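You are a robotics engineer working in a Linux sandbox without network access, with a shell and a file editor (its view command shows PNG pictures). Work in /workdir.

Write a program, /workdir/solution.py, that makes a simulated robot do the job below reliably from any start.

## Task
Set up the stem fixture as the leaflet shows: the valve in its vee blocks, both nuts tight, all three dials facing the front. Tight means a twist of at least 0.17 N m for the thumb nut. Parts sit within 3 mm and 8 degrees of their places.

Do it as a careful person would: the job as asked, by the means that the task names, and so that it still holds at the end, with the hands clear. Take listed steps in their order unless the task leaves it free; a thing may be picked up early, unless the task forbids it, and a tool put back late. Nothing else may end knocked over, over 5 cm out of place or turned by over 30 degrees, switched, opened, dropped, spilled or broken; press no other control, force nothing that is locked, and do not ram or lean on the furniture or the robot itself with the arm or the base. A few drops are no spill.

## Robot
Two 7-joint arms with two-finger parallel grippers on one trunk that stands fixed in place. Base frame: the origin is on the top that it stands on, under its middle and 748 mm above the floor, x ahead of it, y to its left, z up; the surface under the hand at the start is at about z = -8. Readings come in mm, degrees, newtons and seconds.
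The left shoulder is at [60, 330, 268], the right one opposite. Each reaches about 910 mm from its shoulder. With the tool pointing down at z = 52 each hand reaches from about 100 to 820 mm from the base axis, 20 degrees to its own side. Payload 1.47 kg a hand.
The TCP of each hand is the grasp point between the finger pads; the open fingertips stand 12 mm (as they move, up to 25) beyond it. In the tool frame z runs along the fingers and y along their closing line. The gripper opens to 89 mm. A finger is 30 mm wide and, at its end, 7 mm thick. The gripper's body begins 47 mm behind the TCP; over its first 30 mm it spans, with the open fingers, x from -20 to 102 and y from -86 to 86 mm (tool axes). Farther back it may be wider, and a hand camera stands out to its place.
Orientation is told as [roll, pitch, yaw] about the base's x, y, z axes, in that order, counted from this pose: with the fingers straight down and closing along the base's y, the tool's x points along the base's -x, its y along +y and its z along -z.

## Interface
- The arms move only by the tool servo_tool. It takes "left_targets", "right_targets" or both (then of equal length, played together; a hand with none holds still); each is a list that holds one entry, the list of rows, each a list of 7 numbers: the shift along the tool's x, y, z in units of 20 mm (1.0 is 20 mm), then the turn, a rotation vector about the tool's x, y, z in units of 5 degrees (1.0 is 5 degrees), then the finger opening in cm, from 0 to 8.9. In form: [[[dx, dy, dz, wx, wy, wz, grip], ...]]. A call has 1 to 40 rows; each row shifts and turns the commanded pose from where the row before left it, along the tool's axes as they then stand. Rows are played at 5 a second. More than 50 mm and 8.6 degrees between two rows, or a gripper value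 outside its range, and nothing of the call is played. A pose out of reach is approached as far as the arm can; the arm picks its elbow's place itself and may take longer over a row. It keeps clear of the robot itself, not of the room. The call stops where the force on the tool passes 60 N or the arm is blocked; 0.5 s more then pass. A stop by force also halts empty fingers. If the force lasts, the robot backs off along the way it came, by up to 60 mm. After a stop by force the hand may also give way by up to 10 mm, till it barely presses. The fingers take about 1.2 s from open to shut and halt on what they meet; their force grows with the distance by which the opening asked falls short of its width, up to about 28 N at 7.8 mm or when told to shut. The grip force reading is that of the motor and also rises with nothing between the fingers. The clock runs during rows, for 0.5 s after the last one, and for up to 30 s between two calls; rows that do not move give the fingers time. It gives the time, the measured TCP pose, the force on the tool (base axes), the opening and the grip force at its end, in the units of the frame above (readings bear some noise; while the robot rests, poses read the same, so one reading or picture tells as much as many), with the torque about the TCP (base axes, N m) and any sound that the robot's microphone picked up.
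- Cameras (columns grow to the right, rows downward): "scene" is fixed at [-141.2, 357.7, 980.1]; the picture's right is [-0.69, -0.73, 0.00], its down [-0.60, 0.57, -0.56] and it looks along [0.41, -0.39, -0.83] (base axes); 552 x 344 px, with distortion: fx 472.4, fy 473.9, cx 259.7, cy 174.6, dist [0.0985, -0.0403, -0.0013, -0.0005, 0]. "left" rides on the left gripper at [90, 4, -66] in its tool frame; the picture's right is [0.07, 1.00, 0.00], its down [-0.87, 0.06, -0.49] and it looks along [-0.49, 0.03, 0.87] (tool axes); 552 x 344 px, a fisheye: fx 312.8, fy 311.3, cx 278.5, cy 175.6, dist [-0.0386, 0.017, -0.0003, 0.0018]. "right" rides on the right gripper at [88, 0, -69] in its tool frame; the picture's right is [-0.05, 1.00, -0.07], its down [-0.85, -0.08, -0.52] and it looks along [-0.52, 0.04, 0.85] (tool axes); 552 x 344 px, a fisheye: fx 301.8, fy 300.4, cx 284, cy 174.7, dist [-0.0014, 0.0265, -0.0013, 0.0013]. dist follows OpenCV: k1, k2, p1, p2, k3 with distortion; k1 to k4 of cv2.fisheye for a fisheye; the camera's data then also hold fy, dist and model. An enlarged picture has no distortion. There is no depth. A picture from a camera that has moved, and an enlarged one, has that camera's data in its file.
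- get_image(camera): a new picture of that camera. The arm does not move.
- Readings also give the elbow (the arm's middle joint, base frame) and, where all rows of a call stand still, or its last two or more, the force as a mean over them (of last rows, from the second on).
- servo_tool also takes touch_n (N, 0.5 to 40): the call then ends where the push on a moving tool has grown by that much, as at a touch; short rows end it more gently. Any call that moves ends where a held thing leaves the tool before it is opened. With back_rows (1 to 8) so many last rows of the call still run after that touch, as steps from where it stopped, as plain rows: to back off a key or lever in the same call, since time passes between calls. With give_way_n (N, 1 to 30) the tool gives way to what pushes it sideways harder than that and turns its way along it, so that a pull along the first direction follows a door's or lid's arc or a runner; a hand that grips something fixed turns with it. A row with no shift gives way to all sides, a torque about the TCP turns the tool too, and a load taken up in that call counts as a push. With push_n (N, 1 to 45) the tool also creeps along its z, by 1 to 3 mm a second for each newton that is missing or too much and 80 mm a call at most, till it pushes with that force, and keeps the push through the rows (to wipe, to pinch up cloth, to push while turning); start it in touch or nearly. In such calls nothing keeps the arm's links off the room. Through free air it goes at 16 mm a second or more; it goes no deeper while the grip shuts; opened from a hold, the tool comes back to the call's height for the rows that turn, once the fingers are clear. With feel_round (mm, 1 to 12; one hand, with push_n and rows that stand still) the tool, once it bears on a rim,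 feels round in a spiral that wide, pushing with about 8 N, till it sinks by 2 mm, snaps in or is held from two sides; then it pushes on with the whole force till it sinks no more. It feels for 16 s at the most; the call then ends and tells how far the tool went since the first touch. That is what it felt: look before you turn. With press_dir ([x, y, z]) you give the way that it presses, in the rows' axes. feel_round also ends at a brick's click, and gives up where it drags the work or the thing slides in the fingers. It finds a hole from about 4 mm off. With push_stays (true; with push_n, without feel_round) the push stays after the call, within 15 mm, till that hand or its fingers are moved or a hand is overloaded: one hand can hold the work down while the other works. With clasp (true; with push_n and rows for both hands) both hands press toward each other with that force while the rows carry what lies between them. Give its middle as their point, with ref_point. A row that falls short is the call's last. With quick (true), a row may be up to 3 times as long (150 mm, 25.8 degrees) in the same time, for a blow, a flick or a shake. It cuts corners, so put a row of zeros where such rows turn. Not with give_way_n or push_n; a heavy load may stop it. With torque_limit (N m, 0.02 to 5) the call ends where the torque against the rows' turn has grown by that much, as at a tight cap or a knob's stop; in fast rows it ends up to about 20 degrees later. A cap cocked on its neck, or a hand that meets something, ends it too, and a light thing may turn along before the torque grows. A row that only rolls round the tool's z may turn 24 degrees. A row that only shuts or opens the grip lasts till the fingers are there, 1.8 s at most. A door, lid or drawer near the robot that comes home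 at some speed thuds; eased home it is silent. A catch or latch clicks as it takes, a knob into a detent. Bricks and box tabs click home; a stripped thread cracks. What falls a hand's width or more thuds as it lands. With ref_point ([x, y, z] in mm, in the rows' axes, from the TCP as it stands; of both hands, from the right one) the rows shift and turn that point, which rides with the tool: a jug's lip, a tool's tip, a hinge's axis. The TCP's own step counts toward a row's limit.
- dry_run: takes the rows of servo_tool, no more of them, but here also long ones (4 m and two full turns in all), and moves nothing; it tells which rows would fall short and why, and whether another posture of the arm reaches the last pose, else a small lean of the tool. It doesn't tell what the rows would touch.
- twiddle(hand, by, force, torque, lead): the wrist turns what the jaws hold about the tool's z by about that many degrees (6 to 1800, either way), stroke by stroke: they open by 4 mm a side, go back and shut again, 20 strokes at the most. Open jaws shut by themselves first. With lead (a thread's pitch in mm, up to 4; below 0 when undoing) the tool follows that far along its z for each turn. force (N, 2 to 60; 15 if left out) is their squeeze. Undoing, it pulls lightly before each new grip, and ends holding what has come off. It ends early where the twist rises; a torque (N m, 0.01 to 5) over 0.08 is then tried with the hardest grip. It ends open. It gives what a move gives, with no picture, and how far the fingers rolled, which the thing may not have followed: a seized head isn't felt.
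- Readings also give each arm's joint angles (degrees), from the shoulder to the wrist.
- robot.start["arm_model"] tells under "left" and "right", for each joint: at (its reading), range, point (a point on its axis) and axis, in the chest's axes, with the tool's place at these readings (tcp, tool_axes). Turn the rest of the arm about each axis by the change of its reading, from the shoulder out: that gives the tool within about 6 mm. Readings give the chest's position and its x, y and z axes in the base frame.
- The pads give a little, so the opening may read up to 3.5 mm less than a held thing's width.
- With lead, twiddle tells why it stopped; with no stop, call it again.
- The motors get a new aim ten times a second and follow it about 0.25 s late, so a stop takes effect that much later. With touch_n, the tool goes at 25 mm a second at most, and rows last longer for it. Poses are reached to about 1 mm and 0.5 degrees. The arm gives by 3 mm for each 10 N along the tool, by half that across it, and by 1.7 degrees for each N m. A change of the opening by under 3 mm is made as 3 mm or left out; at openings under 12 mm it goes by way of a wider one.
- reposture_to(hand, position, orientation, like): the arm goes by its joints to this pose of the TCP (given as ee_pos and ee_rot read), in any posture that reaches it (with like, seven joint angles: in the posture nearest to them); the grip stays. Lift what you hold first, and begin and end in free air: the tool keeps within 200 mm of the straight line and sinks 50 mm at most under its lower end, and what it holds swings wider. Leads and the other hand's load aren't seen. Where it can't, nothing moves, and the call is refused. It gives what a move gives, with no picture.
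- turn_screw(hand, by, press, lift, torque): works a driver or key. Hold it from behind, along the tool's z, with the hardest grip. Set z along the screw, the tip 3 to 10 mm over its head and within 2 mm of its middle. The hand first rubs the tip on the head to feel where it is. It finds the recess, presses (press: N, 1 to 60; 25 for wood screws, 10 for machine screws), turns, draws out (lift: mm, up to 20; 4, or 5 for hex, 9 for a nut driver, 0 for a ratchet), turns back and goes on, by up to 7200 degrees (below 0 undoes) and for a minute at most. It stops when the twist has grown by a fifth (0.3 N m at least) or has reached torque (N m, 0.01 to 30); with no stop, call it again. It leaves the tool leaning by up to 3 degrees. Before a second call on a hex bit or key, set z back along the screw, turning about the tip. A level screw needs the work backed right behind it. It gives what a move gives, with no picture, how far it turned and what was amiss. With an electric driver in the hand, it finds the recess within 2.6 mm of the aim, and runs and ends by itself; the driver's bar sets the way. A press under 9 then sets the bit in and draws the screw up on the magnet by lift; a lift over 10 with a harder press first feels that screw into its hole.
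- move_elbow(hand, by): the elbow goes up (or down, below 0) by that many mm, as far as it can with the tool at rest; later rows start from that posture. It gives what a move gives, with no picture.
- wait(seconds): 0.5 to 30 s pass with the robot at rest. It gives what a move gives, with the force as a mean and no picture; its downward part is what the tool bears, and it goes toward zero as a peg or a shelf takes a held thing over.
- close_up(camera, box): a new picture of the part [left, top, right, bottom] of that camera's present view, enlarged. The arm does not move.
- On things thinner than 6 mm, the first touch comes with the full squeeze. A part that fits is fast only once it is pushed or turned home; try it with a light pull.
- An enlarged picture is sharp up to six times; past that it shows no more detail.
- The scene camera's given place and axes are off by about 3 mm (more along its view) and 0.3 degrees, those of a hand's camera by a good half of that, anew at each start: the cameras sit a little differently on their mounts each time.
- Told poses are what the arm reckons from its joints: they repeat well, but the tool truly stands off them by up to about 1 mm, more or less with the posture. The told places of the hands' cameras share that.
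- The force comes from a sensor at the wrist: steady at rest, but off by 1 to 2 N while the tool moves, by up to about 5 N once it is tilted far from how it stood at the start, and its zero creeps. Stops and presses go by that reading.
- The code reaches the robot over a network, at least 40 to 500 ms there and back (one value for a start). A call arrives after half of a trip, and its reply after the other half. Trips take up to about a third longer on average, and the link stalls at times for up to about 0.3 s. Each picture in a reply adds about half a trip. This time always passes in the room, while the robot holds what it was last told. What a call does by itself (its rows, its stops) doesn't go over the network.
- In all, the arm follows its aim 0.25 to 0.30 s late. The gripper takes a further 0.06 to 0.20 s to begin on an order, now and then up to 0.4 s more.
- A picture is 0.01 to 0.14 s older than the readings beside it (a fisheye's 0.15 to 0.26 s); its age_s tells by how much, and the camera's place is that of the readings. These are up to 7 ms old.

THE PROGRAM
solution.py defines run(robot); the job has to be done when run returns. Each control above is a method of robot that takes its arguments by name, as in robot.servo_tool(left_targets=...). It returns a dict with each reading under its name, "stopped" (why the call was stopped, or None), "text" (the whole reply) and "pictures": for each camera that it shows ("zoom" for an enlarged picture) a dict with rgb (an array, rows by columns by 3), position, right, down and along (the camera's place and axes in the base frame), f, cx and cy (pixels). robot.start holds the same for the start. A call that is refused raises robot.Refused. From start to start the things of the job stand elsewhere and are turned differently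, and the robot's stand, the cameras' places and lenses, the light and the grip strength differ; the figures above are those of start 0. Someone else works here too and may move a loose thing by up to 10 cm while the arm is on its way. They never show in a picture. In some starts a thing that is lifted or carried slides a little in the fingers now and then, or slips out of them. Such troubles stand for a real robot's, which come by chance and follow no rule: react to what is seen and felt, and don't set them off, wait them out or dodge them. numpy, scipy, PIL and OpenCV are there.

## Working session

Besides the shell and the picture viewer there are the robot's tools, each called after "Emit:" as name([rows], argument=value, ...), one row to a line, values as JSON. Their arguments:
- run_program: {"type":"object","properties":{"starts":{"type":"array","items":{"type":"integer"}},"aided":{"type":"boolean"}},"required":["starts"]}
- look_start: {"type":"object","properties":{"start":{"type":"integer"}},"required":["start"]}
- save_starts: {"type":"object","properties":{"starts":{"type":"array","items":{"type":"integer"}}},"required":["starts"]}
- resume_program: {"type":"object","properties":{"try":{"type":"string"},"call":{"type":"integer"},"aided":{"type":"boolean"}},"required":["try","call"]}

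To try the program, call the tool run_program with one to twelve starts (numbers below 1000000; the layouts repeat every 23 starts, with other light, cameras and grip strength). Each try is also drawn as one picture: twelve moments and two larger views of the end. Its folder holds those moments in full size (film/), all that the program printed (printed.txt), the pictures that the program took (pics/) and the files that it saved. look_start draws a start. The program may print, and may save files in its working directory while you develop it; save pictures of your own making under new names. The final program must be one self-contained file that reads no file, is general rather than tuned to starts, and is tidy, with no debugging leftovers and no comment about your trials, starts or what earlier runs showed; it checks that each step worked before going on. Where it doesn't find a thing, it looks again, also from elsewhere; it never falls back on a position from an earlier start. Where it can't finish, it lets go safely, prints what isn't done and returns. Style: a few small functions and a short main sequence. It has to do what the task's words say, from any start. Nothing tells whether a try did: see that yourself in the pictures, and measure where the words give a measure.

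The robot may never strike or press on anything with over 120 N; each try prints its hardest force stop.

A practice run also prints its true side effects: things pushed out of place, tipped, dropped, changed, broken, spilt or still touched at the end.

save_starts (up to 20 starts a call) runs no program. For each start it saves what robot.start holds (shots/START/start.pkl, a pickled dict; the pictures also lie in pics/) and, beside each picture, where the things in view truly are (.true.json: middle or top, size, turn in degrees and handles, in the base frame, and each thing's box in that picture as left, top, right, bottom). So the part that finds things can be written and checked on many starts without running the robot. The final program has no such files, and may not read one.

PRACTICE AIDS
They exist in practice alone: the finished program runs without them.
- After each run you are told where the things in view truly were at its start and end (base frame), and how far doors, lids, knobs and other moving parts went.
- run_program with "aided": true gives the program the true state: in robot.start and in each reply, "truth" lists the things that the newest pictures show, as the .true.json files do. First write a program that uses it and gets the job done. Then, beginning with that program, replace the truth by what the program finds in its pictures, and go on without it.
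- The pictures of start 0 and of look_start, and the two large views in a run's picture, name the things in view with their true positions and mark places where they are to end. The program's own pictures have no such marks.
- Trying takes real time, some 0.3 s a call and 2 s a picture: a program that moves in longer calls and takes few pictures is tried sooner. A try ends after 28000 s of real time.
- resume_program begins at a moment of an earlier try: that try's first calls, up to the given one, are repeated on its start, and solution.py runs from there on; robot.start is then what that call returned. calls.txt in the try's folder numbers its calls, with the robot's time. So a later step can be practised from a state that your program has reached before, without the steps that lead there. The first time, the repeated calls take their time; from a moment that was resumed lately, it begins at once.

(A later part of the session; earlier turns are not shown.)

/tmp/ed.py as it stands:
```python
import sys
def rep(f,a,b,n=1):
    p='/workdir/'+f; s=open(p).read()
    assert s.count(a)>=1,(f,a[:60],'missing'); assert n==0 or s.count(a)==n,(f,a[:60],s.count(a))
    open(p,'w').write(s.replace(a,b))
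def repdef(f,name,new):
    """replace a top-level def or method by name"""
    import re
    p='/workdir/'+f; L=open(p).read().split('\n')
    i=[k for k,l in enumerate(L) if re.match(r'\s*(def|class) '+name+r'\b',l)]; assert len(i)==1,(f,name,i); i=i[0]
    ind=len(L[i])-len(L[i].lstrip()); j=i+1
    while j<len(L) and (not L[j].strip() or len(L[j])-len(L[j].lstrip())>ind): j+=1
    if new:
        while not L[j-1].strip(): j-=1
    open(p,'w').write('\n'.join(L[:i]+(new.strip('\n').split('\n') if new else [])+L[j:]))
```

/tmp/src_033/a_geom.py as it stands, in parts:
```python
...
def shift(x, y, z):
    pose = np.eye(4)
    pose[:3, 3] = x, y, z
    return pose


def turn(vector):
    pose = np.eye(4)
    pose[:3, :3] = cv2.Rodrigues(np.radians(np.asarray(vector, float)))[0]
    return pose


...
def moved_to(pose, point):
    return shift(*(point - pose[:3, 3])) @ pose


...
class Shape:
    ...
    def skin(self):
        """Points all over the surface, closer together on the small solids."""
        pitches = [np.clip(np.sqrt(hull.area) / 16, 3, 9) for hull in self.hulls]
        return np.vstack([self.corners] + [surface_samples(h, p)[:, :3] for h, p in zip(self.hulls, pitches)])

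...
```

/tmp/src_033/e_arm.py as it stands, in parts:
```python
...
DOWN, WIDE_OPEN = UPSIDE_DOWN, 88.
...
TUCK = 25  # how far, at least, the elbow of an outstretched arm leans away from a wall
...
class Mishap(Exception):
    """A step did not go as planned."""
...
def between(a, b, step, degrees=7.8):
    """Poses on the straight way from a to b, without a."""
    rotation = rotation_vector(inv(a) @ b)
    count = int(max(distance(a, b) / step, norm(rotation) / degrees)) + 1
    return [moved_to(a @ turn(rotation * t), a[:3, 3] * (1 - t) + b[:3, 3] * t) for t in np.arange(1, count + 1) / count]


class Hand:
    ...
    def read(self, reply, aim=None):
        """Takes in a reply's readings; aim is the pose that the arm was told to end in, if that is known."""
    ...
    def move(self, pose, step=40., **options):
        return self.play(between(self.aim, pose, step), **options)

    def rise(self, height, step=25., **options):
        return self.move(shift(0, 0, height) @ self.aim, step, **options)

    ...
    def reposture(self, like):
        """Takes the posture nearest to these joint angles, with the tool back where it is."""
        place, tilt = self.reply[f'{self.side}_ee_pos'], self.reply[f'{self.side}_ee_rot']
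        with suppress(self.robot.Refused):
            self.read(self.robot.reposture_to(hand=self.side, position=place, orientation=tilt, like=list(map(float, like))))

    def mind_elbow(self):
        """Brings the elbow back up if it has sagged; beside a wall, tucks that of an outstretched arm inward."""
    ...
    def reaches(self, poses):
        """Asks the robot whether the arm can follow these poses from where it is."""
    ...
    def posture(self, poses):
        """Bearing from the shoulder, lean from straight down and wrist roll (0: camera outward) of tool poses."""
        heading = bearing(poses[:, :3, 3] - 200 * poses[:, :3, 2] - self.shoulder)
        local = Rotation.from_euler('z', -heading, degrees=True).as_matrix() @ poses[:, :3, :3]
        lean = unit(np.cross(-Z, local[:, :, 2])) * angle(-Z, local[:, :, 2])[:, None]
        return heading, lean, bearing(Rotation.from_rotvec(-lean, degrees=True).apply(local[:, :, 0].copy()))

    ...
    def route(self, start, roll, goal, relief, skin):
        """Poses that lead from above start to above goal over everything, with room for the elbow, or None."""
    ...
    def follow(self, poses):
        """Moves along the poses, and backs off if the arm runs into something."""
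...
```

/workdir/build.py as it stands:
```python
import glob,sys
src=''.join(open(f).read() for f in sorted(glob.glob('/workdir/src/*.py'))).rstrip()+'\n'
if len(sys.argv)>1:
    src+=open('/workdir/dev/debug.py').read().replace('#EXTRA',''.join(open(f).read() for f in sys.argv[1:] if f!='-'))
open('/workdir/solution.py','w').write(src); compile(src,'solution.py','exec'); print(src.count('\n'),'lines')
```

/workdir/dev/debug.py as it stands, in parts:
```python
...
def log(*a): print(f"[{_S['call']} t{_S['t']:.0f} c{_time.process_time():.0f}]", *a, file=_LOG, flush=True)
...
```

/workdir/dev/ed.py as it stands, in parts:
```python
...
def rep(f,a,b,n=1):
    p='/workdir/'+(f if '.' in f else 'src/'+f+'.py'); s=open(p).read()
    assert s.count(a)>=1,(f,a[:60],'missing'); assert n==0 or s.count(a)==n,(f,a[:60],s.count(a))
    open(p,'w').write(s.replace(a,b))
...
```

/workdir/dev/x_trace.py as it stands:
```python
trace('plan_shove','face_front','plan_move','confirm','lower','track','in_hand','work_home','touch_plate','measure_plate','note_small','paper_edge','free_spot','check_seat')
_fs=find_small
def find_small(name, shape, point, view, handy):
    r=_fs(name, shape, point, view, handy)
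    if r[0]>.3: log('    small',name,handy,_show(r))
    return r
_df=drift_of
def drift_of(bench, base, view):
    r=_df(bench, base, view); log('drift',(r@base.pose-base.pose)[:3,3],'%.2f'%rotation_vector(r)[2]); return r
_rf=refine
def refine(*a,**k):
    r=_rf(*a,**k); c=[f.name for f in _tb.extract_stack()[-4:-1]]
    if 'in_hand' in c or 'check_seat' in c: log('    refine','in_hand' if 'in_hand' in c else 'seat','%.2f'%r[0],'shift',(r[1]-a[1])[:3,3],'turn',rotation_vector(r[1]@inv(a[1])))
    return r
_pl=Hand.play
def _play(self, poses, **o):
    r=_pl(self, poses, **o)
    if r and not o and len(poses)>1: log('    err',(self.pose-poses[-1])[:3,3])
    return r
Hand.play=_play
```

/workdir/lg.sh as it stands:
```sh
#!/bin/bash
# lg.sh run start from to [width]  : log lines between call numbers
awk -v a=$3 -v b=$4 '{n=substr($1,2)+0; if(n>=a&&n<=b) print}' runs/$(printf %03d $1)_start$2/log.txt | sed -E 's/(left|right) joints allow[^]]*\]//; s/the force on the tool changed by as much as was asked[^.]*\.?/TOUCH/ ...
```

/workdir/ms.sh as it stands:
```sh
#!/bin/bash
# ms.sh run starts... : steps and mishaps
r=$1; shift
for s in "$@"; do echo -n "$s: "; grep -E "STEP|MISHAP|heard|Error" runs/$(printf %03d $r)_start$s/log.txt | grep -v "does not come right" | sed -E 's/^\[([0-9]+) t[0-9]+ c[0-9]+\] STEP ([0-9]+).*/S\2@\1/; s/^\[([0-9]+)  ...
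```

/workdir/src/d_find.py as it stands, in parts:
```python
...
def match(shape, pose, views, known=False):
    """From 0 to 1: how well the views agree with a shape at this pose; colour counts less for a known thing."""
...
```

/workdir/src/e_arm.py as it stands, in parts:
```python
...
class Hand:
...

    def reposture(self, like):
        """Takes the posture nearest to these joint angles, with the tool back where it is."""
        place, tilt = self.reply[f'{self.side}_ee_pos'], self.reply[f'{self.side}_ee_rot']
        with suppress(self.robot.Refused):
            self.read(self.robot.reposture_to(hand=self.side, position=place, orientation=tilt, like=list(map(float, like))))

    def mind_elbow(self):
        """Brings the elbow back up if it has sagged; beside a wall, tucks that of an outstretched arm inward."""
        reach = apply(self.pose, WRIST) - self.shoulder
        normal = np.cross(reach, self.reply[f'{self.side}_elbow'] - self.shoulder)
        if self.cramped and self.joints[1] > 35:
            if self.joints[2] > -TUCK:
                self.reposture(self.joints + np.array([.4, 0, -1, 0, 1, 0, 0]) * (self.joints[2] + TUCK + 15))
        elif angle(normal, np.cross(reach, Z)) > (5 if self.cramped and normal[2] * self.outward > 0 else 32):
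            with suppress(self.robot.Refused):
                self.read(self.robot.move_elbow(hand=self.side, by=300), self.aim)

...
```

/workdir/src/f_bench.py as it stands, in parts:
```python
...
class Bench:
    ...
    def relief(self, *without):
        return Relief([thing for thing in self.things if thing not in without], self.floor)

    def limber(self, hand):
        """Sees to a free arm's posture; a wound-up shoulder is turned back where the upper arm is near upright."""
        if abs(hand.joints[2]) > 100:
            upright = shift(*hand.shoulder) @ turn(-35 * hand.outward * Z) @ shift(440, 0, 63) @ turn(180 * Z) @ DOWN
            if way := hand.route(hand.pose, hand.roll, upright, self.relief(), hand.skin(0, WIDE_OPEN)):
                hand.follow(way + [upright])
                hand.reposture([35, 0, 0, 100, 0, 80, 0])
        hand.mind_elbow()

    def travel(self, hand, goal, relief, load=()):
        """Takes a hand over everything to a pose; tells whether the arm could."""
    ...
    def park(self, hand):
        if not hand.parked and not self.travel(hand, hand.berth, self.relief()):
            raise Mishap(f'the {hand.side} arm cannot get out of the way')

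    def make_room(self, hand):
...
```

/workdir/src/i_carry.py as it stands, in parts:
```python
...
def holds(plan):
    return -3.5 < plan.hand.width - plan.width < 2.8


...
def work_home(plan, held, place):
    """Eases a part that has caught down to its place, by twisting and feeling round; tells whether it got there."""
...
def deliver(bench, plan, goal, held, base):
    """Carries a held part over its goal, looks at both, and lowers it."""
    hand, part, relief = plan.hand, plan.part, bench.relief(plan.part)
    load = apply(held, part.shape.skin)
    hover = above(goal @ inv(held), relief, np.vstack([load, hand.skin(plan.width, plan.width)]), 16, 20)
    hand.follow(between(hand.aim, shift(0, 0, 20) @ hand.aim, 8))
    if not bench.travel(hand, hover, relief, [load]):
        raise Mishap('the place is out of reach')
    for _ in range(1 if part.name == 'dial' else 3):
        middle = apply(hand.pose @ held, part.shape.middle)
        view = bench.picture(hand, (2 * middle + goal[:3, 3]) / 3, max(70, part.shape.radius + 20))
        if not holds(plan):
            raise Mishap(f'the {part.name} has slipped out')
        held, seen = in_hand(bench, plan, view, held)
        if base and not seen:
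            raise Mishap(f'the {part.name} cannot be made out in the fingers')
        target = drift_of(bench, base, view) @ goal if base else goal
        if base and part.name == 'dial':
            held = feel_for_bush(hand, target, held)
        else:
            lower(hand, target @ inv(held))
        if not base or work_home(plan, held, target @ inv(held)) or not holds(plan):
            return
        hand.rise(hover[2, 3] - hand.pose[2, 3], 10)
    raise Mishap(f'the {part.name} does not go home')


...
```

```bash
cd /workdir && J=1 ./lg.sh 38 606 530 548 400 | grep -vE 'refine|plan_move| err | pic |track|small|free_spot' | head -24; cat dev/debug.py | head -120
```

```text
[530] in_hand [[7.69 end stop(400.1 160.4 33.9|x30 z1/-96) left 19.45 (255.6 87.6 25.3|x119 z157/-55) (382.0 149.6 22.3|x30 z112/30)] v100 (-0.2 -0.2 22.8|x-0 z113/-0)] -> [(-0.0 0.0 22.8|x-0 z113/0) True]
[531] . l 1 [381.4 149.1 42.8] [1 67 -149] F [1.9 -0.6 -0.2] w 19.2 J [99 55 -24 130 118 -48 -7] 
[532] . l 10 {'touch_n': 3.5} [381.8 149.1 23.6] [1 67 -149] F [1.7 -0.6 1. ] w 19.2 J [98 59 -23 128 118 -47 -5] @10 TOUCH
[532] lower [left (381.8 149.6 22.7|x30 z113/30)] -> 0.92
[533] . l 1 [381.8 149.1 23.5] [1 67 -149] F [1.8 -0.6 0.4] w 28.4 J [98 59 -23 128 118 -47 -5] 
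[534] . l 5 [381.7 150.5 78.7] [1 67 -149] F [1.9 -0.7 0.5] w 28.4 J [99 48 -26 133 116 -50 -10] 
[535] . l 1 [382.1 150.3 78.3] [0 67 -150] F [1.9 -0.5 0.4] w 88.1 J [98 48 -25 133 117 -51 -11] 
[537] confirm [end stop(400.0 159.7 13.8|x31 z0/-142) [v101]] -> None
[538] dry left hand would fall short: row 17, 18, 19, 20, 21 (row 17: joint 6, 7 at its end (1 is at the shoulder); short by 15.0 mm and 2.0 degrees; another posture of the arm reaches the last pose)
[538] MISHAP the left arm cannot get out of the way
[539] dry left hand would fall short: row 17, 18, 19, 20, 21 (row 17: joint 6, 7 at its end (1 is at the shoulder); short by 15.0 mm and 2.0 degrees; another posture of the arm reaches the last pose)
[539] MISHAP the left arm cannot get out of the way
[540] dry left hand would fall short: row 17, 18, 19, 20, 21 (row 17: joint 6, 7 at its end (1 is at the shoulder); short by 15.0 mm and 2.0 degrees; another posture of the arm reaches the last pose)
[540] MISHAP the left arm cannot get out of the way
[541] dry left hand would fall short: row 17, 18, 19, 20, 21 (row 17: joint 6, 7 at its end (1 is at the shoulder); short by 15.0 mm and 2.0 degrees; another posture of the arm reaches the last pose)
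[541] MISHAP the left arm cannot get out of the way
[542] dry left hand would fall short: row 17, 18, 19, 20, 21 (row 17: joint 6, 7 at its end (1 is at the shoulder); short by 15.0 mm and 2.0 degrees; another posture of the arm reaches the last pose)
[542] MISHAP the left arm cannot get out of the way
[543] dry left hand would fall short: row 17, 18, 19, 20, 21 (row 17: joint 6, 7 at its end (1 is at the shoulder); short by 15.0 mm and 2.0 degrees; another posture of the arm reaches the last pose)
[543] MISHAP the left arm cannot get out of the way
[544] dry left hand would fall short: row 17, 18, 19, 20, 21 (row 17: joint 6, 7 at its end (1 is at the shoulder); short by 15.0 mm and 2.0 degrees; another posture of the arm reaches the last pose)
[544] MISHAP the left arm cannot get out of the way
[545] dry left hand would fall short: row 17, 18, 19, 20, 21 (row 17: joint 6, 7 at its end (1 is at the shoulder); short by 15.0 mm and 2.0 degrees; another posture of the arm reaches the last pose)
[545] MISHAP the left arm cannot get out of the way


# ================= DEBUG HARNESS (not part of the final program)
import pickle as _pk, time as _time, traceback as _tb, os as _os, resource as _rs
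np.set_printoptions(precision=1, suppress=True, linewidth=220)
_LOG = open('log.txt', 'w'); _VIEWS = open('views.pkl', 'wb'); _S = dict(n=0, call=0, t=0, truth={}, bench=None, last=None)
def log(*a): print(f"[{_S['call']} t{_S['t']:.0f} c{_time.process_time():.0f}]", *a, file=_LOG, flush=True)
def P(T):
    if T is None: return None
    return '(%.1f %.1f %.1f|x%.0f z%.0f/%.0f)' % (*T[:3, 3], bearing(T[:3, 0]), angle(T[:3, 2], Z), bearing(T[:3, 2]))
class _Spy:
    def __init__(s, r): s._r = r; s.start = r.start; s.Refused = r.Refused
    def __getattr__(s, k):
        f = getattr(s._r, k)
        def g(**kw):
            _S['call'] += 1
            if _S['t'] - s.start['t'] > _LIM['time'] or _os.path.exists('/workdir/STOP'): raise _Cut('time')
            try: r = f(**kw)
            except s.Refused as e:
                log('  REFUSED', k, e); raise
            _S['t'] = r.get('t', _S['t']); _S['last'] = r
            if k in ('servo_tool', 'twiddle', 'reposture_to', 'move_elbow'):
                side = kw.get('hand') or ('left' if 'left_targets' in kw else 'right')
                o = {a: np.round(b, 2).tolist() for a, b in kw.items() if 'targets' not in a and a != 'hand'}
                n = len(kw[side + '_targets'][0]) if k == 'servo_tool' else k
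                extra = [l for l in r['text'].split('\n') if l.strip() and not l.startswith(('t:', 'left_', 'right_', 'chest', 'truth', 'left joints', 'right joints', 'stops so far'))]
                log('  .', side[0], n, o or '', np.array(r[side + '_ee_pos']), np.round(r[side + '_ee_rot']).astype(int), 'F', np.array(r[side + '_wrist_force']),
                    'w', r[side + '_grip_width'], 'J', np.round(r[side + '_joint angles']).astype(int), ' '.join(extra)[:420])
            if k == 'dry_run' and 'every row is in reach' not in r['text']: log('  dry', r['text'][:330].replace('\n', ' '))
            return r
        return g
_pic = Hand.picture
def _picture(self, point, radius):
    v = _pic(self, point, radius); b = _S['bench']; v.n = _S['n']
    _pk.dump(dict(n=v.n, call=_S['call'], side=self.side, pose=v.pose, focal=v.focal, centre=v.centre, colour=self.table_colour, mask=cv2.imencode('.png', np.uint8(v.image[..., 3]))[1],
                  tool=self.pose, width=self.width, mount=self.mount, mount_error=self.mount_error, point=point, radius=radius, truth=_S['last'].get('truth'), floor=b.floor, scale=b.scale,
                  caller='/'.join(f.name for f in _tb.extract_stack()[-5:-1]), things=[(t.name, t.pose, t.fixed) for t in b.things]), _VIEWS); _VIEWS.flush()
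    log('  pic', v.n, self.side, np.array(point), round(radius), 'f', round(v.focal)); _S['n'] += 1
    return v
Hand.picture = _picture
_init = Bench.__init__
def _binit(self, robot): _S['bench'] = self; _init(self, robot)
Bench.__init__ = _binit
_minit = Mishap.__init__
_LIM = dict(mishaps=18, time=4200)
class _Cut(Exception): pass
def _mi(self, *a):
    log('MISHAP', *a); _minit(self, *a); _LIM['mishaps'] -= 1
    if _LIM['mishaps'] < 0: raise _Cut('too many mishaps')
Mishap.__init__ = _mi
def _show(x):
    if isinstance(x, np.ndarray): return P(x) if x.shape == (4, 4) else str(x) if x.size < 9 else f'<{x.shape}>'
    if isinstance(x, Thing): return x.name + P(x.pose)
    if isinstance(x, Hand): return x.side
    if isinstance(x, View): return f"v{getattr(x, 'n', '')}"
    if isinstance(x, (Bench, Shape, Relief)): return ''
    if isinstance(x, (list, tuple)): return '[' + ' '.join(_show(y) for y in x[:6]) + ']'
    if isinstance(x, (float, np.floating)): return '%.2f' % x
    if hasattr(x, '__dataclass_fields__'): return _show(list(vars(x).values()))
    return str(x)[:60]
def trace(*names):
    def wrap(f):
        def g(*a, **k):
            t = _time.process_time(); r = f(*a, **k)
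            log(f.__name__, _show(a), '->', _show(r), 'cpu %.1f' % (_time.process_time() - t)); return r
        return g
    for n in names:
        if n in globals(): globals()[n] = wrap(globals()[n])
#EXTRA
_fit, _survey = fit, survey
def fit(bench, name, x, z):
    k = [s[:2] for s in _STEPS].index((name, x))
    _pk.dump(dict(k=k, start=_S['start'], floor=bench.floor, scale=bench.scale, things=[(t.name, t.pose, t.fixed, t.shape.radius / shape_of(t.name, 1.).radius) for t in bench.things[3:]],
                  hands=[{a: getattr(h, a) for a in ('mount', 'mount_error', 'table_colour', 'snags', 'opening')} for h in bench.hands]), open(f"ck{_S['call']}.pkl", 'wb'))
    log('STEP', k, name, x); _fit(bench, name, x, z)
_STEPS = list(STEPS)
def survey(bench):
    ck = _S.get('ck')
    if not ck: return _survey(bench)
    bench.floor, bench.scale = ck['floor'], ck['scale']
    bench.things += [Thing(n, shape_of(n, round(s, 3)), T, f) for n, T, f, s in ck['things']]
    for h, d in zip(bench.hands, ck['hands']): vars(h).update({k: v for k, v in d.items() if k != 'parked'})
    class _F: start = _pk.load(open('/workdir/shots/0/start.pkl', 'rb'))
    for h in bench.hands: h.body = Hand(_F, h.side).body
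    bench.share_room()
_run = run
def run(robot):
    t = _time.time(); robot = _Spy(robot)
    if robot.start['t'] > 5:
        ck = _S['ck'] = _pk.load(open(open('/workdir/resume.txt').read().strip(), 'rb')); del STEPS[:ck['k']]
        robot.start = {**robot.start, **ck['start']}
    _S['start'] = {k: robot.start[k] for k in ('arm_model', 'chest position')}
    _S['start']['pictures'] = {k: dict(v, rgb=np.zeros((344, 552, 0))) for k, v in robot.start['pictures'].items()}
    try: _run(robot)
    except _Cut as e: print('CUT', e)
    except Exception:
        log(_tb.format_exc()); print(_tb.format_exc()[-700:])
```

```bash
cd /workdir && cat > /tmp/j.py <<'E'
import re,glob
for f in sorted(glob.glob('/workdir/runs/0[23]*/log.txt')):
    spans=[];cur={}
    for l in open(f):
        m=re.match(r'\[(\d+) .*?\]\s+\. ([lr]) (\S+) .* J \[([^\]]*)\]',l)
        if not m: continue
        J=list(map(int,m[4].split())); s=m[2]
        if J[5]<-5:
            cur.setdefault(s,[int(m[1]),0,0,0]); cur[s][1]=int(m[1]); cur[s][2]=min(cur[s][2],J[5]); cur[s][3]=J
        elif s in cur: spans.append((s,cur.pop(s),m[3]))
    spans+=[(s,c,'END') for s,c in cur.items()]
    if spans: print(f.split('/')[-2],spans[:4])
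E
python3 /tmp/j.py | cut -c1-330; grep -h -c reposture_to runs/03[68]*/log.txt | tr '\n' ' '
```

```text
021_start24 [('r', [738, 746, -24, [78, 37, -24, 115, -20, -18, 22]], '10')]
021_start27 [('l', [544, 544, -17, [83, 19, -46, 137, -59, -17, 44]], '10')]
021_start30 [('r', [608, 608, -9, [39, -25, -61, 165, 42, -9, -91]], '10')]
021_start35 [('r', [638, 645, -25, [-51, -15, 116, 166, 0, -20, 6]], '21'), ('r', [731, 733, -14, [-13, 6, 62, 163, -17, -9, 6]], '27')]
021_start43 [('l', [523, 526, -24, [58, 49, -17, 89, -87, -9, 97]], '21')]
023_start31 [('r', [585, 587, -18, [-6, -11, 21, 178, 31, -9, -8]], '21')]
023_start38 [('l', [651, 653, -17, [51, -4, -65, 171, -9, -11, -5]], '21')]
024_start42 [('l', [804, 805, -6, [19, 16, -12, 149, 0, -6, 8]], '3')]
024_start45 [('r', [924, 931, -28, [79, -10, -107, 168, 14, -22, -24]], '20'), ('r', [972, 974, -14, [-82, -9, 92, 166, -17, -8, 33]], '21')]
024_start50 [('l', [581, 599, -80, [-132, -13, 51, 109, -169, -80, 86]], 'END')]
024_start55 [('r', [678, 686, -37, [158, -25, -118, 165, 8, -32, -38]], '10')]
026_start53 [('r', [719, 720, -7, [40, 16, 7, 148, -26, -7, 13]], '3'), ('r', [775, 776, -7, [30, 15, 22, 151, 6, -7, -19]], '3')]
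026_start54 [('r', [613, 613, -8, [-39, -1, 62, 153, 141, -8, -128]], '21')]
026_start57 [('r', [571, 578, -24, [-55, 27, 87, 167, -35, -10, -28]], '10')]
027_start53 [('l', [610, 618, -55, [137, -57, -151, 158, -76, -42, -34]], '21'), ('r', [836, 837, -7, [41, 16, 11, 149, -4, -7, -5]], '3')]
027_start63 [('r', [486, 486, -7, [122, -67, -92, 162, 9, -7, -89]], 'move_elbow')]
027_start65 [('l', [579, 632, -95, [72, 39, -72, 70, -143, -95, 153]], 'reposture_to'), ('l', [879, 880, -6, [18, 16, -13, 148, -10, -6, 16]], '3')]
027_start66 [('l', [528, 535, -24, [65, 46, -21, 111, -21, -22, 33]], '21')]
027_start80 [('l', [796, 804, -28, [162, 23, -81, 167, 33, -15, 23]], '5')]
029_start68 [('r', [280, 281, -14, [-10, 3, 22, 168, 13, -14, -8]], '5'), ('r', [419, 421, -16, [14, 0, -4, 168, 6, -10, -3]], '20')]
032_start195 [('r', [297, 298, -11, [-48, -10, 120, 163, -16, -10, -148]], '3'), ('r', [457, 465, -30, [-21, 28, 56, 135, 45, -20, -12]], '26'), ('l', [1015, 1022, -38, [76, 19, -43, 140, -16, -28, 25]], '5')]
032_start241 [('r', [529, 539, -22, [-54, 28, 88, 168, -30, -9, -31]], '10'), ('r', [696, 698, -14, [140, -25, -86, 164, 42, -8, -85]], '21')]
032_start264 [('l', [731, 738, -36, [64, 16, -27, 141, -5, -27, 12]], '5')]
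032_start356 [('r', [756, 758, -15, [140, -25, -87, 165, 37, -9, -80]], '21')]
032_start402 [('r', [320, 328, -25, [-17, 21, 39, 141, -6, -17, 33]], '25')]
032_start448 [('r', [556, 566, -24, [-53, 27, 82, 166, -48, -10, -17]], '10')]
032_start517 [('r', [659, 659, -6, [-59, -13, 79, 154, -44, -6, 91]], '12')]
033_start244 [('r', [147, 150, -8, [4, -26, 64, 167, -29, -8, 41]], '10')]
033_start356 [('r', [745, 752, -23, [138, -38, -93, 168, 28, -18, -84]], '21')]
033_start517 [('r', [676, 676, -6, [-57, -12, 79, 155, -30, -6, 79]], '12')]
034_start517 [('l', [200, 200, -7, [32, 74, -25, 68, 29, -7, -85]], '3'), ('l', [274, 274, -8, [32, 73, -26, 70, 13, -8, -70]], '3')]
035_start517 [('l', [351, 351, -7, [32, 74, -26, 68, 14, -7, -70]], '3'), ('l', [391, 392, -10, [43, 70, -41, 78, 9, -9, -51]], '5'), ('l', [456, 457, -10, [49, 70, -40, 78, 50, -8, 31]], '5')]
036_start249 [('l', [630, 631, -6, [18, 16, -17, 147, -31, -6, 35]], '3')]
036_start252 [('r', [566, 569, -29, [-14, 3, -21, 170, -11, -23, 5]], '20')]
038_start604 [('l', [506, 508, -7, [72, -76, -109, 168, 55, -6, -163]], '20')]
038_start606 [('l', [528, 535, -51, [98, 48, -25, 133, 117, -51, -11]], 'END')]
0 0 0 2 1 0 0 1 0 0 1 0 1 0 2 0 2 21 2 0 1 1 
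```

```bash
cd /workdir && cp -r src /tmp/src_038 && cat dev/ed.py && cat > /tmp/e.py <<'E'
exec(open('/workdir/dev/ed.py').read())
rep('e_arm','''    def reposture(self, like):
        """Takes the posture nearest to these joint angles, with the tool back where it is."""
        place, tilt = self.reply[f'{self.side}_ee_pos'], self.reply[f'{self.side}_ee_rot']
''','''    def reposture(self, pose, like):
        """Goes by the joints to a pose, in the posture nearest to these joint angles."""
        place, tilt = pose[:3, 3].tolist(), Rotation.from_matrix((pose @ DOWN)[:3, :3]).as_euler('xyz', degrees=True).tolist()
''')
rep('e_arm','''self.reposture(self.joints + np.array([.4, 0, -1, 0, 1, 0, 0]) * (self.joints[2] + TUCK + 15))''',
'''self.reposture(self.pose, self.joints + np.array([.4, 0, -1, 0, 1, 0, 0]) * (self.joints[2] + TUCK + 15))''')
rep('f_bench','''    def limber(self, hand):
        """Sees to a free arm's posture; a wound-up shoulder is turned back where the upper arm is near upright."""
        if abs(hand.joints[2]) > 100:
            upright = shift(*hand.shoulder) @ turn(-35 * hand.outward * Z) @ shift(440, 0, 63) @ turn(180 * Z) @ DOWN
            if way := hand.route(hand.pose, hand.roll, upright, self.relief(), hand.skin(0, WIDE_OPEN)):
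                hand.follow(way + [upright])
                hand.reposture([35, 0, 0, 100, 0, 80, 0])
        hand.mind_elbow()
''','''    def unwind(self, hand):
        """Takes a free arm high over the table, where the upper arm is near upright, and back to its plain posture."""
        upright = shift(*hand.shoulder) @ turn(-35 * hand.outward * Z) @ shift(440, 0, 63) @ turn(180 * Z) @ DOWN
        way = hand.route(hand.pose, hand.roll, upright, self.relief(), hand.skin(0, WIDE_OPEN))
        straight_up = moved_to(hand.pose, np.r_[hand.pose[:2, 3], max(hand.pose[2, 3], upright[2, 3])])
        hand.follow(way + [upright] if way and hand.reaches(way + [upright]) else [straight_up])
        hand.reposture(upright, [35, 0, 0, 100, 0, 80, 0])

    def limber(self, hand):
        """Sees to a free arm's posture: a wound-up shoulder, a flipped wrist, a sagging elbow."""
        if abs(hand.joints[2]) > 100 or (abs(hand.joints[4]) > 100 and hand.joints[5] < -20):
            self.unwind(hand)
        hand.mind_elbow()
''')
rep('f_bench','''        if not hand.parked and not self.travel(hand, hand.berth, self.relief()):
            raise''','''        if not hand.parked and not self.travel(hand, hand.berth, self.relief()):
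            self.unwind(hand)
            raise''')
rep('i_carry','''    hand.follow(between(hand.aim, shift(0, 0, 20) @ hand.aim, 8))
''','''    if not hand.rise(20, 5, touch_n=20):
        hand.snags.append(plan.pick)
        raise Mishap(f'the {part.name} does not come up')
''')
E
python3 /tmp/e.py; grep -n "UPSIDE_DOWN =" src/*; grep -n "leaflet" src/b_kit.py; grep -h -A1 -E "w 30\.[0-9] " runs/036_start60[0-3]/log.txt | grep -E "\. [lr] 3 " | cut -c1-120 | head
```

```text
import sys
def rep(f,a,b,n=1):
    p='/workdir/'+(f if '.' in f else 'src/'+f+'.py'); s=open(p).read()
    assert s.count(a)>=1,(f,a[:60],'missing'); assert n==0 or s.count(a)==n,(f,a[:60],s.count(a))
    open(p,'w').write(s.replace(a,b))
def repdef(f,name,new):
    """replace a top-level def or method by name"""
    import re
    p='/workdir/'+(f if '.' in f else 'src/'+f+'.py'); L=open(p).read().split('\n')
    i=[k for k,l in enumerate(L) if re.match(r'\s*(def|class) '+name+r'\b',l)]; assert len(i)==1,(f,name,i); i=i[0]
    ind=len(L[i])-len(L[i].lstrip()); j=i+1
    while j<len(L) and (not L[j].strip() or len(L[j])-len(L[j].lstrip())>ind): j+=1
    if new:
        while not L[j-1].strip(): j-=1
    open(p,'w').write('\n'.join(L[:i]+(new.strip('\n').split('\n') if new else [])+L[j:]))
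42:    'leaflet': ([('paper', np.vstack([apply(LEANING, box([-202, 202], [0, 289], [0])), box([-190, 190], [190], [0])]))], []),
[414 t679 c91]   . l 3  [494.1 319.8  47.1] [   0    0 -178] F [ 0.1  0.4 -2. ] w 30.0 J [-21  13  22 136  -9  32  10] 
[421 t697 c92]   . l 3 {'push_n': 10, 'feel_round': 3, 'press_dir': [-0.0, 0.01, 1.0]} [311.8  28.3  96. ] [ 0  0 87] F 
```

```bash
cd /workdir && sed -i 's/hand.rise(20, 5, touch_n=20)/hand.rise(20, 5, touch_n=15)/' src/i_carry.py && grep -n "UPSIDE_DOWN" src/a_geom.py src/b_kit.py | head -3; python3 build.py dev/x_trace.py && echo /workdir/runs/038_start606/ck475.pkl > resume.txt
```

```text
src/b_kit.py:8:SAME, ON_SIDE, UPSIDE_DOWN, LEANING = np.eye(4), turn(90 * Y), turn(180 * Y), turn(60 * X)
src/b_kit.py:47:    'vee block': ([vee_half(-1), vee_half(1)], [ring(3.9, 15.8, shift(0, y, 0) @ UPSIDE_DOWN) for y in (-12.15, 12.15)]),
src/b_kit.py:49:                  ('steel', lathe([(9.4, 6.9), (9.4, 17.5), (8.3, 18.65)]))], [ring(5.3, 18.65, UPSIDE_DOWN)]),
2075 lines
```

Emit:
resume_program(try="038_start606", call=475)

```text
start 606: the program ran to its end; ended at 2396 s after 669 calls; force stops 1, the hardest at 60 N; side effects: none; picture: runs/039_start606/film.png
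truly, at the start (base frame, mm): vee block middle [217.0, -47.0, 11.0], turned -96.0 degrees; end stop middle [209.0, 223.0, 14.0], turned -177.0 degrees; spacer pillar middle [226.0, 322.0, 20.0], turned 92.0 degrees; vee block middle [194.0, 16.0, 11.0], turned -125.0 degrees; end stop middle [447.0, -180.0, 14.0], turned 50.0 degrees; spacer pillar middle [510.0, 163.0, 20.0], turned 46.0 degrees; gauge bridge middle [476.0, 51.0, 1.0], turned 175.0 degrees; setting valve middle [194.0, -473.0, 23.0], turned -118.0 degrees; gauge bush middle [464.0, -502.0, 4.0], turned -5.0 degrees; dial gauge middle [213.0, -306.0, 4.0], turned 27.0 degrees; gauge bush middle [90.0, -231.0, 4.0], turned 82.0 degrees; dial gauge middle [374.0, -272.0, 4.0], turned -123.0 degrees; gauge bush middle [390.0, -230.0, 4.0], turned 171.0 degrees; dial gauge middle [290.0, -533.0, 12.0], turned -154.0 degrees; thumb nut middle [169.0, 152.0, 2.0], turned -104.0 degrees; thumb nut middle [299.0, 185.0, 2.0], turned -102.0 degrees
truly, at the end (base frame, mm): vee block middle [279.0, -210.0, 30.0], turned 85.0 degrees; end stop middle [277.0, -235.0, 33.0], turned 123.0 degrees; spacer pillar middle [273.0, -272.0, 40.0], turned -36.0 degrees; vee block middle [288.0, -121.0, 30.0], turned -95.0 degrees; end stop middle [291.0, -84.0, 33.0], turned 133.0 degrees; spacer pillar middle [294.0, -59.0, 40.0], turned -36.0 degrees; gauge bridge middle [284.0, -166.0, 71.0], turned -95.0 degrees; setting valve middle [284.0, -160.0, 43.0], turned -5.0 degrees; gauge bush middle [288.0, -122.0, 76.0], turned 93.0 degrees; dial gauge middle [288.0, -122.0, 91.0], turned -96.0 degrees; gauge bush middle [280.0, -210.0, 76.0], turned 46.0 degrees; dial gauge middle [279.0, -210.0, 91.0], turned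 -96.0 degrees; gauge bush middle [284.0, -166.0, 76.0], turned 164.0 degrees; dial gauge middle [284.0, -166.0, 91.0], turned -96.0 degrees; thumb nut middle [273.0, -273.0, 84.0], turned -72.0 degrees; thumb nut middle [293.0, -58.0, 84.0], turned 161.0 degrees
cpu 157 wall 1485 pics 89 MB 281
```

```bash
cd /workdir; ./ms.sh 39 606; grep -n -E "reposture_to|passed its limit|blocked" runs/039_start606/log.txt | cut -c1-330 | sed -E 's/ +/ /g'
```

```text
606: S3@0 [83 end stop does not go home] S4@158 S5@191 S6@218 S7@273 S8@296 S9@341 S10@384 S11@408 S12@431 S13@455 S14@497 S15@563 S13@654 S14@659 
134:[66 t919 c20] . r 24 {'push_n': 7, 'press_dir': [-0.9, 0.0, 0.43]} [ 271.8 -254.8 54.3] [ 0 64 -108] F [-1.3 -1.2 2. ] w 20.7 J [ -42 1 7 172 70 66 -172] right hand out of reach, approached as far as the arm can: row 8 (row 8: the arm would meet the robot's body; short by 1.0 mm and 4.0 degrees) stopped i
136:[67 t920 c20] . r 7 [ 272.1 -254.8 58.3] [ -2 64 -108] F [-8.4 -8.9 11.3] w 18.9 J [ -42 1 7 171 67 67 -170] right hand out of reach, approached as far as the arm can: row 4 (row 4: the arm would meet the robot's body; short by 9.0 mm and 0.0 degrees) stopped in row 4 (right hand): the force on the tool pa
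273:[132 t1041 c36] . l reposture_to {'position': [420.33, 77.83, 330.9], 'orientation': [0.0, -0.0, 145.0], 'like': [35.0, 0.0, 0.0, 100.0, 0.0, 80.0, 0.0]} [420.8 78. 330.5] [ 0 0 145] F [0.6 0. 0.4] w 87.6 J [ 33 -8 2 108 0 79 -1] 
460:[244 t1255 c56] . l reposture_to {'position': [420.33, 77.83, 330.9], 'orientation': [0.0, -0.0, 145.0], 'like': [35.0, 0.0, 0.0, 100.0, 0.0, 80.0, 0.0]} [420.2 77.9 330.7] [ 0 0 145] F [0.2 0.1 0.5] w 87.6 J [ 32 -8 2 109 0 79 0] 
```

```bash
cd /workdir && J=1 ./lg.sh 39 606 50 90 520 | grep -vE 'refine|plan_move| err | pic |track|small|free_spot' | head -60
```

```text
[51] confirm [end stop(259.5 80.1 4.5|x-154 z90/119) [v5 v6 v7]] -> None cpu 1.6
[52] . r 1 [251.4 93.5 77.6] [1 -22 -61] F [0.1 -0.2 0.7] w 28.1 J [39 27 38 113 -35 67 -23] 
[53] . r 1 [251.3 92.9 72.4] [1 -22 -61] F [0.2 -0.1 0.7] w 28.1 J [39 28 38 113 -36 67 -23] 
[54] . r 12 {'touch_n': 4} [251.7 93.3 28.5] [1 -22 -61] F [0. -0.1 0.8] w 28.1 J [41 33 35 113 -40 63 -19] 
[55] . r 1 [251.7 93.3 28.3] [1 -22 -61] F [0.2 0.1 0.9] w 18.9 J [41 33 35 113 -40 62 -20] 
[56] . r 5 {'touch_n': 15} [252. 93.6 48.9] [1 -22 -61] F [0. 0.1 -0.1] w 18.9 J [40 30 36 113 -38 64 -21] 
[58] . r 25 [274.4 -258.7 116.6] [1 67 -94] F [-0.9 -0.6 0.4] w 18.9 J [-28 -8 -8 166 53 79 -161] 
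[60] in_hand [[11.29 end stop(276.7 -234.4 102.1|x85 z3/-91) right 19.45 (251.7 93.2 28.5|x119 z158/-58) (274.4 -258.7 48.6|x85 z112/85)] v8 (-5.1 -0.1 27.9|x0 z113/0)] -> [(-4.0 0.1 27.9|x-0 z116/1) True]
[60] drift [-0.2 -0.3 -0. ] 0.13
[61] . r 1 [274.2 -259.2 116.8] [1 65 -95] F [-0.7 -0.6 0.3] w 18.9 J [-28 -12 -7 167 52 77 -158] 
[62] . r 29 {'touch_n': 3.5} [274.8 -258.3 66.6] [1 65 -95] F [-1.5 -1. 0.3] w 18.4 J [-26 3 -7 165 58 71 -169] @22 TOUCH
[62] lower [right (274.2 -258.5 48.9|x86 z116/84)] -> 17.69
[63] . r 24 {'push_n': 7, 'press_dir': [-0.9, -0.01, 0.43]} [271.6 -256.8 62.6] [0 65 -108] F [-1.6 -1.1 -0.3] w 19.6 J [-44 -1 8 172 68 68 -171] @9 the held thing left the tool; the commanded pose is now the measured one
[64] . r 24 {'push_n': 7, 'press_dir': [-0.9, 0.0, 0.43]} [271.5 -255.8 59.3] [0 64 -109] F [-3. -2.7 5. ] w 20.7 J [-44 -1 7 173 69 67 -172] @8 the held thing left the tool; the commanded pose is now the measured one
[65] . r 3 {'push_n': 10, 'feel_round': 3, 'press_dir': [-0.9, 0.0, 0.43]} [271.8 -256.1 58.3] [0 64 -106] F [-1.6 -1. 1.1] w 19.2 J [-43 1 7 171 67 67 -171] the right tool went since the first touch: [0.2, -0.2, -1.0] @3 it sank and bears again, or is held from two sides; the commanded pose is now the measured one
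[66] . r 24 {'push_n': 7, 'press_dir': [-0.9, 0.0, 0.43]} [271.8 -254.8 54.3] [0 64 -108] F [-1.3 -1.2 2. ] w 20.7 J [-42 1 7 172 70 66 -172] right hand out of reach, approached as far as the arm can: row 8 (row 8: the arm would meet the robot's body; short by 1.0 mm and 4.0 degrees) @8 the arm was blocked (hand on something outside); the commanded pose is now the measured one
[66] work_home [[11.29 end stop(276.7 -234.4 102.1|x85 z3/-91) right 19.45 (251.7 93.2 28.5|x119 z158/-58) (274.4 -258.7 48.6|x85 z112/85)] (-4.0 0.1 27.9|x-0 z116/1) (274.2 -258.5 48.9|x86 z116/84)] -> False
[67] . r 7 [272.1 -254.8 58.3] [-2 64 -108] F [-8.4 -8.9 11.3] w 18.9 J [-42 1 7 171 67 67 -170] right hand out of reach, approached as far as the arm can: row 4 (row 4: the arm would meet the robot's body; short by 9.0 mm and 0.0 degrees) @4 the force on the tool passed its limit at 60 N (the readings are from after the stop); the commanded pose is now the measured one
[69] in_hand [[11.29 end stop(277.1 -236.3 38.9|x74 z2/-22) right 19.45 (251.7 93.2 28.5|x119 z158/-58) (274.4 -258.7 48.6|x85 z112/85)] v9 (-4.0 0.1 27.9|x-0 z116/1)] -> [(-8.3 -0.1 25.6|x-0 z116/1) True] cpu 1.0
[69] drift [-0.2 -0.3 -0.2] 0.08
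[70] . r 2 [274.2 -254.8 57.7] [3 64 -95] F [-2.4 -2.8 0.9] w 18.9 J [-40 3 8 166 62 68 -171] 
[71] . r 5 {'touch_n': 3.5} [274.3 -254.9 55.9] [3 64 -94] F [-1.1 -0.9 0.9] w 18.9 J [-40 5 8 166 61 68 -172] @3 TOUCH
[71] lower [right (274.5 -254.6 51.7|x87 z116/84)] -> 4.23
[72] . r 24 {'push_n': 7, 'press_dir': [-0.9, -0.02, 0.44]} [277. -254.3 55.8] [4 65 -81] F [-3.5 -0.2 2.8] w 19.2 J [-38 10 9 158 52 70 -170] @5 the held thing left the tool; the commanded pose is now the measured one
[73] . r 24 {'push_n': 7, 'press_dir': [-0.9, -0.03, 0.43]} [277.2 -252.9 55.6] [3 65 -79] F [-2.4 1.4 1.2] w 21.2 J [-37 11 10 157 51 71 -170] @3 the held thing left the tool; the commanded pose is now the measured one
[74] . r 3 {'push_n': 10, 'feel_round': 3, 'press_dir': [-0.91, -0.02, 0.42]} [277. -254.2 55.4] [2 66 -83] F [-1.7 -0.9 1.4] w 19.2 J [-38 11 9 158 53 71 -170] the right tool went since the first touch: [0.0, -0.9, -0.2] @3 it sank and bears again, or is held from two sides; the commanded pose is now the measured one
[75] . r 24 {'push_n': 7, 'press_dir': [-0.91, -0.02, 0.41]} [277.2 -252.4 55.1] [3 66 -78] F [-0.9 2.3 0.6] w 21.9 J [-37 12 10 156 50 72 -170] @3 the held thing left the tool; the commanded pose is now the measured one
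[75] work_home [[11.29 end stop(277.1 -236.3 38.9|x74 z2/-22) right 19.45 (251.7 93.2 28.5|x119 z158/-58) (274.4 -258.7 48.6|x85 z112/85)] (-8.3 -0.1 25.6|x-0 z116/1) (274.5 -254.6 51.7|x87 z116/84)] -> False
[76] . r 7 [276.3 -251.9 65.2] [5 66 -77] F [-2.8 -2.4 -3.6] w 20.4 J [-37 10 9 157 50 73 -170] @3 the held thing left the tool; the commanded pose is now the measured one
[78] in_hand [[11.29 end stop(274.8 -233.0 45.8|x99 z5/-93) right 19.45 (251.7 93.2 28.5|x119 z158/-58) (274.4 -258.7 48.6|x85 z112/85)] v10 (-8.3 -0.1 25.6|x-0 z116/1)] -> [(-10.2 0.5 25.1|x-0 z119/1) True]
[78] drift [0. -0.1 -0.1] 0.17
[79] . r 2 [275.1 -249.2 66.2] [2 62 -93] F [2.4 4.6 4.5] w 18.9 J [-37 -1 9 167 60 68 -167] 
[80] . r 7 {'touch_n': 3.5} [274.4 -249.5 65.7] [2 61 -93] F [0.8 1.7 1.3] w 18.9 J [-37 -1 8 167 60 68 -167] @3 TOUCH
[80] lower [right (274.3 -252.0 54.1|x87 z119/84)] -> 11.59
[81] . r 24 {'push_n': 7, 'press_dir': [-0.88, -0.02, 0.48]} [277. -249.8 65.1] [3 62 -79] F [-3.3 0.1 3.3] w 18.4 J [-35 5 10 160 52 70 -167] @5 the held thing left the tool; the commanded pose is now the measured one
[82] . r 24 {'push_n': 7, 'press_dir': [-0.88, -0.03, 0.47]} [277. -247.7 65.3] [5 61 -74] F [0.4 3.7 0.5] w 19.2 J [-34 6 10 158 50 70 -168] @3 the held thing left the tool; the commanded pose is now the measured one
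[82] work_home [[11.29 end stop(274.8 -233.0 45.8|x99 z5/-93) right 19.45 (251.7 93.2 28.5|x119 z158/-58) (274.4 -258.7 48.6|x85 z112/85)] (-10.2 0.5 25.1|x-0 z119/1) (274.3 -252.0 54.1|x87 z119/84)] -> False
[83] . r 6 [277.2 -249.1 118. ] [3 61 -74] F [-0.8 0. 0. ] w 18.9 J [-34 -6 10 158 46 80 -160] 
[83] MISHAP the end stop does not go home
[84] . r 1 [277.2 -249. 118.2] [3 61 -74] F [-0.7 -0.4 0.3] w 18.9 J [-34 -6 10 158 46 80 -160] 
[86] . r 21 [246.6 93. 67.1] [1 -22 -60] F [0. 0. 0.1] w 18.9 J [36 29 41 114 -38 67 -21] 
[87] . r 14 {'touch_n': 3} [247.4 92.5 27. ] [1 -22 -60] F [0.1 -0.2 0.4] w 18.9 J [37 34 40 114 -43 64 -18] 
[88] . r 1 [247.1 92.6 26.8] [1 -22 -60] F [0.2 -0.2 0.8] w 28.7 J [37 34 40 114 -43 64 -18] 
[89] . r 5 [246.7 92. 82. ] [1 -22 -60] F [0.1 0. 0.7] w 28.7 J [34 28 43 113 -37 68 -22] 
[90] . r 1 [246.7 92. 82. ] [1 -22 -60] F [0.1 0. 0.6] w 87.6 J [34 28 43 113 -37 68 -22] 
```

```bash
cd /workdir && J=1 ./lg.sh 39 606 122 136 220 | grep -vE 'refine|plan_move| err | pic |track|small|free_spot' | head -30;  J=1 ./lg.sh 39 606 238 246 220 | grep -vE 'refine|plan_move| err | pic |track|small|free_spot' | head -30
```

```text
[122] in_hand [[8.37 end stop(400.5 160.1 33.1|x30 z1/116) left 19.45 (256.9 76.1 27.4|x120 z157/-65) (380.0 148.5 23.2|x30 z112/30)] v16 (0.4 -0.1 25.0|x-1 z113/0)] -> [(0.4 0.0 25.0|x-1 z113/-0) True]
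[123] . l 1 [380.3 148.6 42.3] [-1 67 -151] F [1.9 -0.9 -0.1] w 19.2 J [-85 -24 148 148 -77 57 165] 
[124] . l 10 {'touch_n': 3.5} [380.2 148.6 22.8] [-1 67 -151] F [2.1 -0.9 0.8] w 19.2 J [-85 -29 148 146 -77 54 167] @10 TOUCH
[124] lower [left (379.9 148.5 23.1|x29 z113/30)] -> -0.28
[125] . l 1 [380.2 148.6 22.8] [-1 67 -151] F [1.8 -0.9 0.6] w 28.4 J [-85 -29 148 146 -77 54 167] 
[126] . l 5 [379.8 148.5 77.4] [-1 67 -151] F [1.8 -0.6 0.4] w 28.4 J [-81 -16 143 150 -76 61 159] 
[127] . l 1 [379.9 148.2 77.4] [-2 67 -152] F [2.1 -0.7 0.3] w 87.6 J [-80 -16 143 150 -76 61 159] 
[129] confirm [end stop(400.6 159.7 13.7|x27 z0/-137) [v17]] -> None
[131] . l 16 [420.7 77.3 331.1] [0 0 145] F [0.4 0.1 0.2] w 87.6 J [-70 21 117 108 -18 82 16] 
[132] . l reposture_to {'position': [420.33, 77.83, 330.9], 'orientation': [0.0, -0.0, 145.0], 'like': [35.0, 0.0, 0.0, 100.0, 0.0, 80.0, 0.0]} [420.8 78. 330.5] [0 0 145] F [0.6 0. 0.4] w 87.6 J [33 -8 2 108 0 79 -1] 
[134] . l 22 [156.2 601.9 328.9] [0 0 170] F [0.5 0.1 0.3] w 87.6 J [-10 -53 -37 131 -29 95 -46] 
[135] . l move_elbow {'by': 300} [157. 601.4 329.2] [0 0 170] F [0.4 -0.1 0.4] w 87.6 J [-62 -38 -6 133 -4 84 -76] left hand out of reach, approached as far as the arm can: row 1
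[136] . r 1 [160. -601.9 328.3] [0 0 -170] F [0.1 0.2 0.5] w 28.7 J [-43 -40 -19 133 -12 86 -67] 
[238] . l 5 [264.7 78.4 87.8] [0 -22 150] F [0.1 0.3 0.2] w 28.1 J [-56 -12 102 137 19 64 2] 
[239] . l 1 [264.6 78.4 87.7] [0 -23 150] F [-0.1 0.1 0. ] w 87.6 J [-56 -12 102 137 19 64 2] 
[241] confirm [pillar(259.3 80.6 20.1|x-30 z0/-48) [v31]] -> None
[243] . l 12 [420.6 78.4 331.5] [0 0 145] F [0.2 0.1 0.4] w 87.6 J [-31 -16 58 108 14 81 -11] 
[244] . l reposture_to {'position': [420.33, 77.83, 330.9], 'orientation': [0.0, -0.0, 145.0], 'like': [35.0, 0.0, 0.0, 100.0, 0.0, 80.0, 0.0]} [420.2 77.9 330.7] [0 0 145] F [0.2 0.1 0.5] w 87.6 J [32 -8 2 109 0 79 0] 
[246] . l 22 [157.9 602.4 330.7] [0 0 170] F [0.2 0. 0.1] w 87.6 J [-10 -53 -37 131 -29 95 -47] 
```

```bash
cd /workdir && cat > /tmp/e.py <<'E'
exec(open('/workdir/dev/ed.py').read())
rep('i_carry','''        if not base or work_home(plan, held, target @ inv(held)) or not holds(plan):
            return
        hand.rise(hover[2, 3] - hand.pose[2, 3], 10)
''','''        place = target @ inv(held)
        if not base or work_home(plan, held, place) or not holds(plan):
            return
        hand.move(shift(0, 0, hover[2, 3] - place[2, 3]) @ place, 5, touch_n=15)
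''')
E
python3 /tmp/e.py; python3 build.py dev/x_trace.py; python3 -c "print([(s,s%23) for s in range(614,640)])"
```

```text
2076 lines
[(614, 16), (615, 17), (616, 18), (617, 19), (618, 20), (619, 21), (620, 22), (621, 0), (622, 1), (623, 2), (624, 3), (625, 4), (626, 5), (627, 6), (628, 7), (629, 8), (630, 9), (631, 10), (632, 11), (633, 12), (634, 13), (635, 14), (636, 15), (637, 16), (638, 17), (639, 18)]
```

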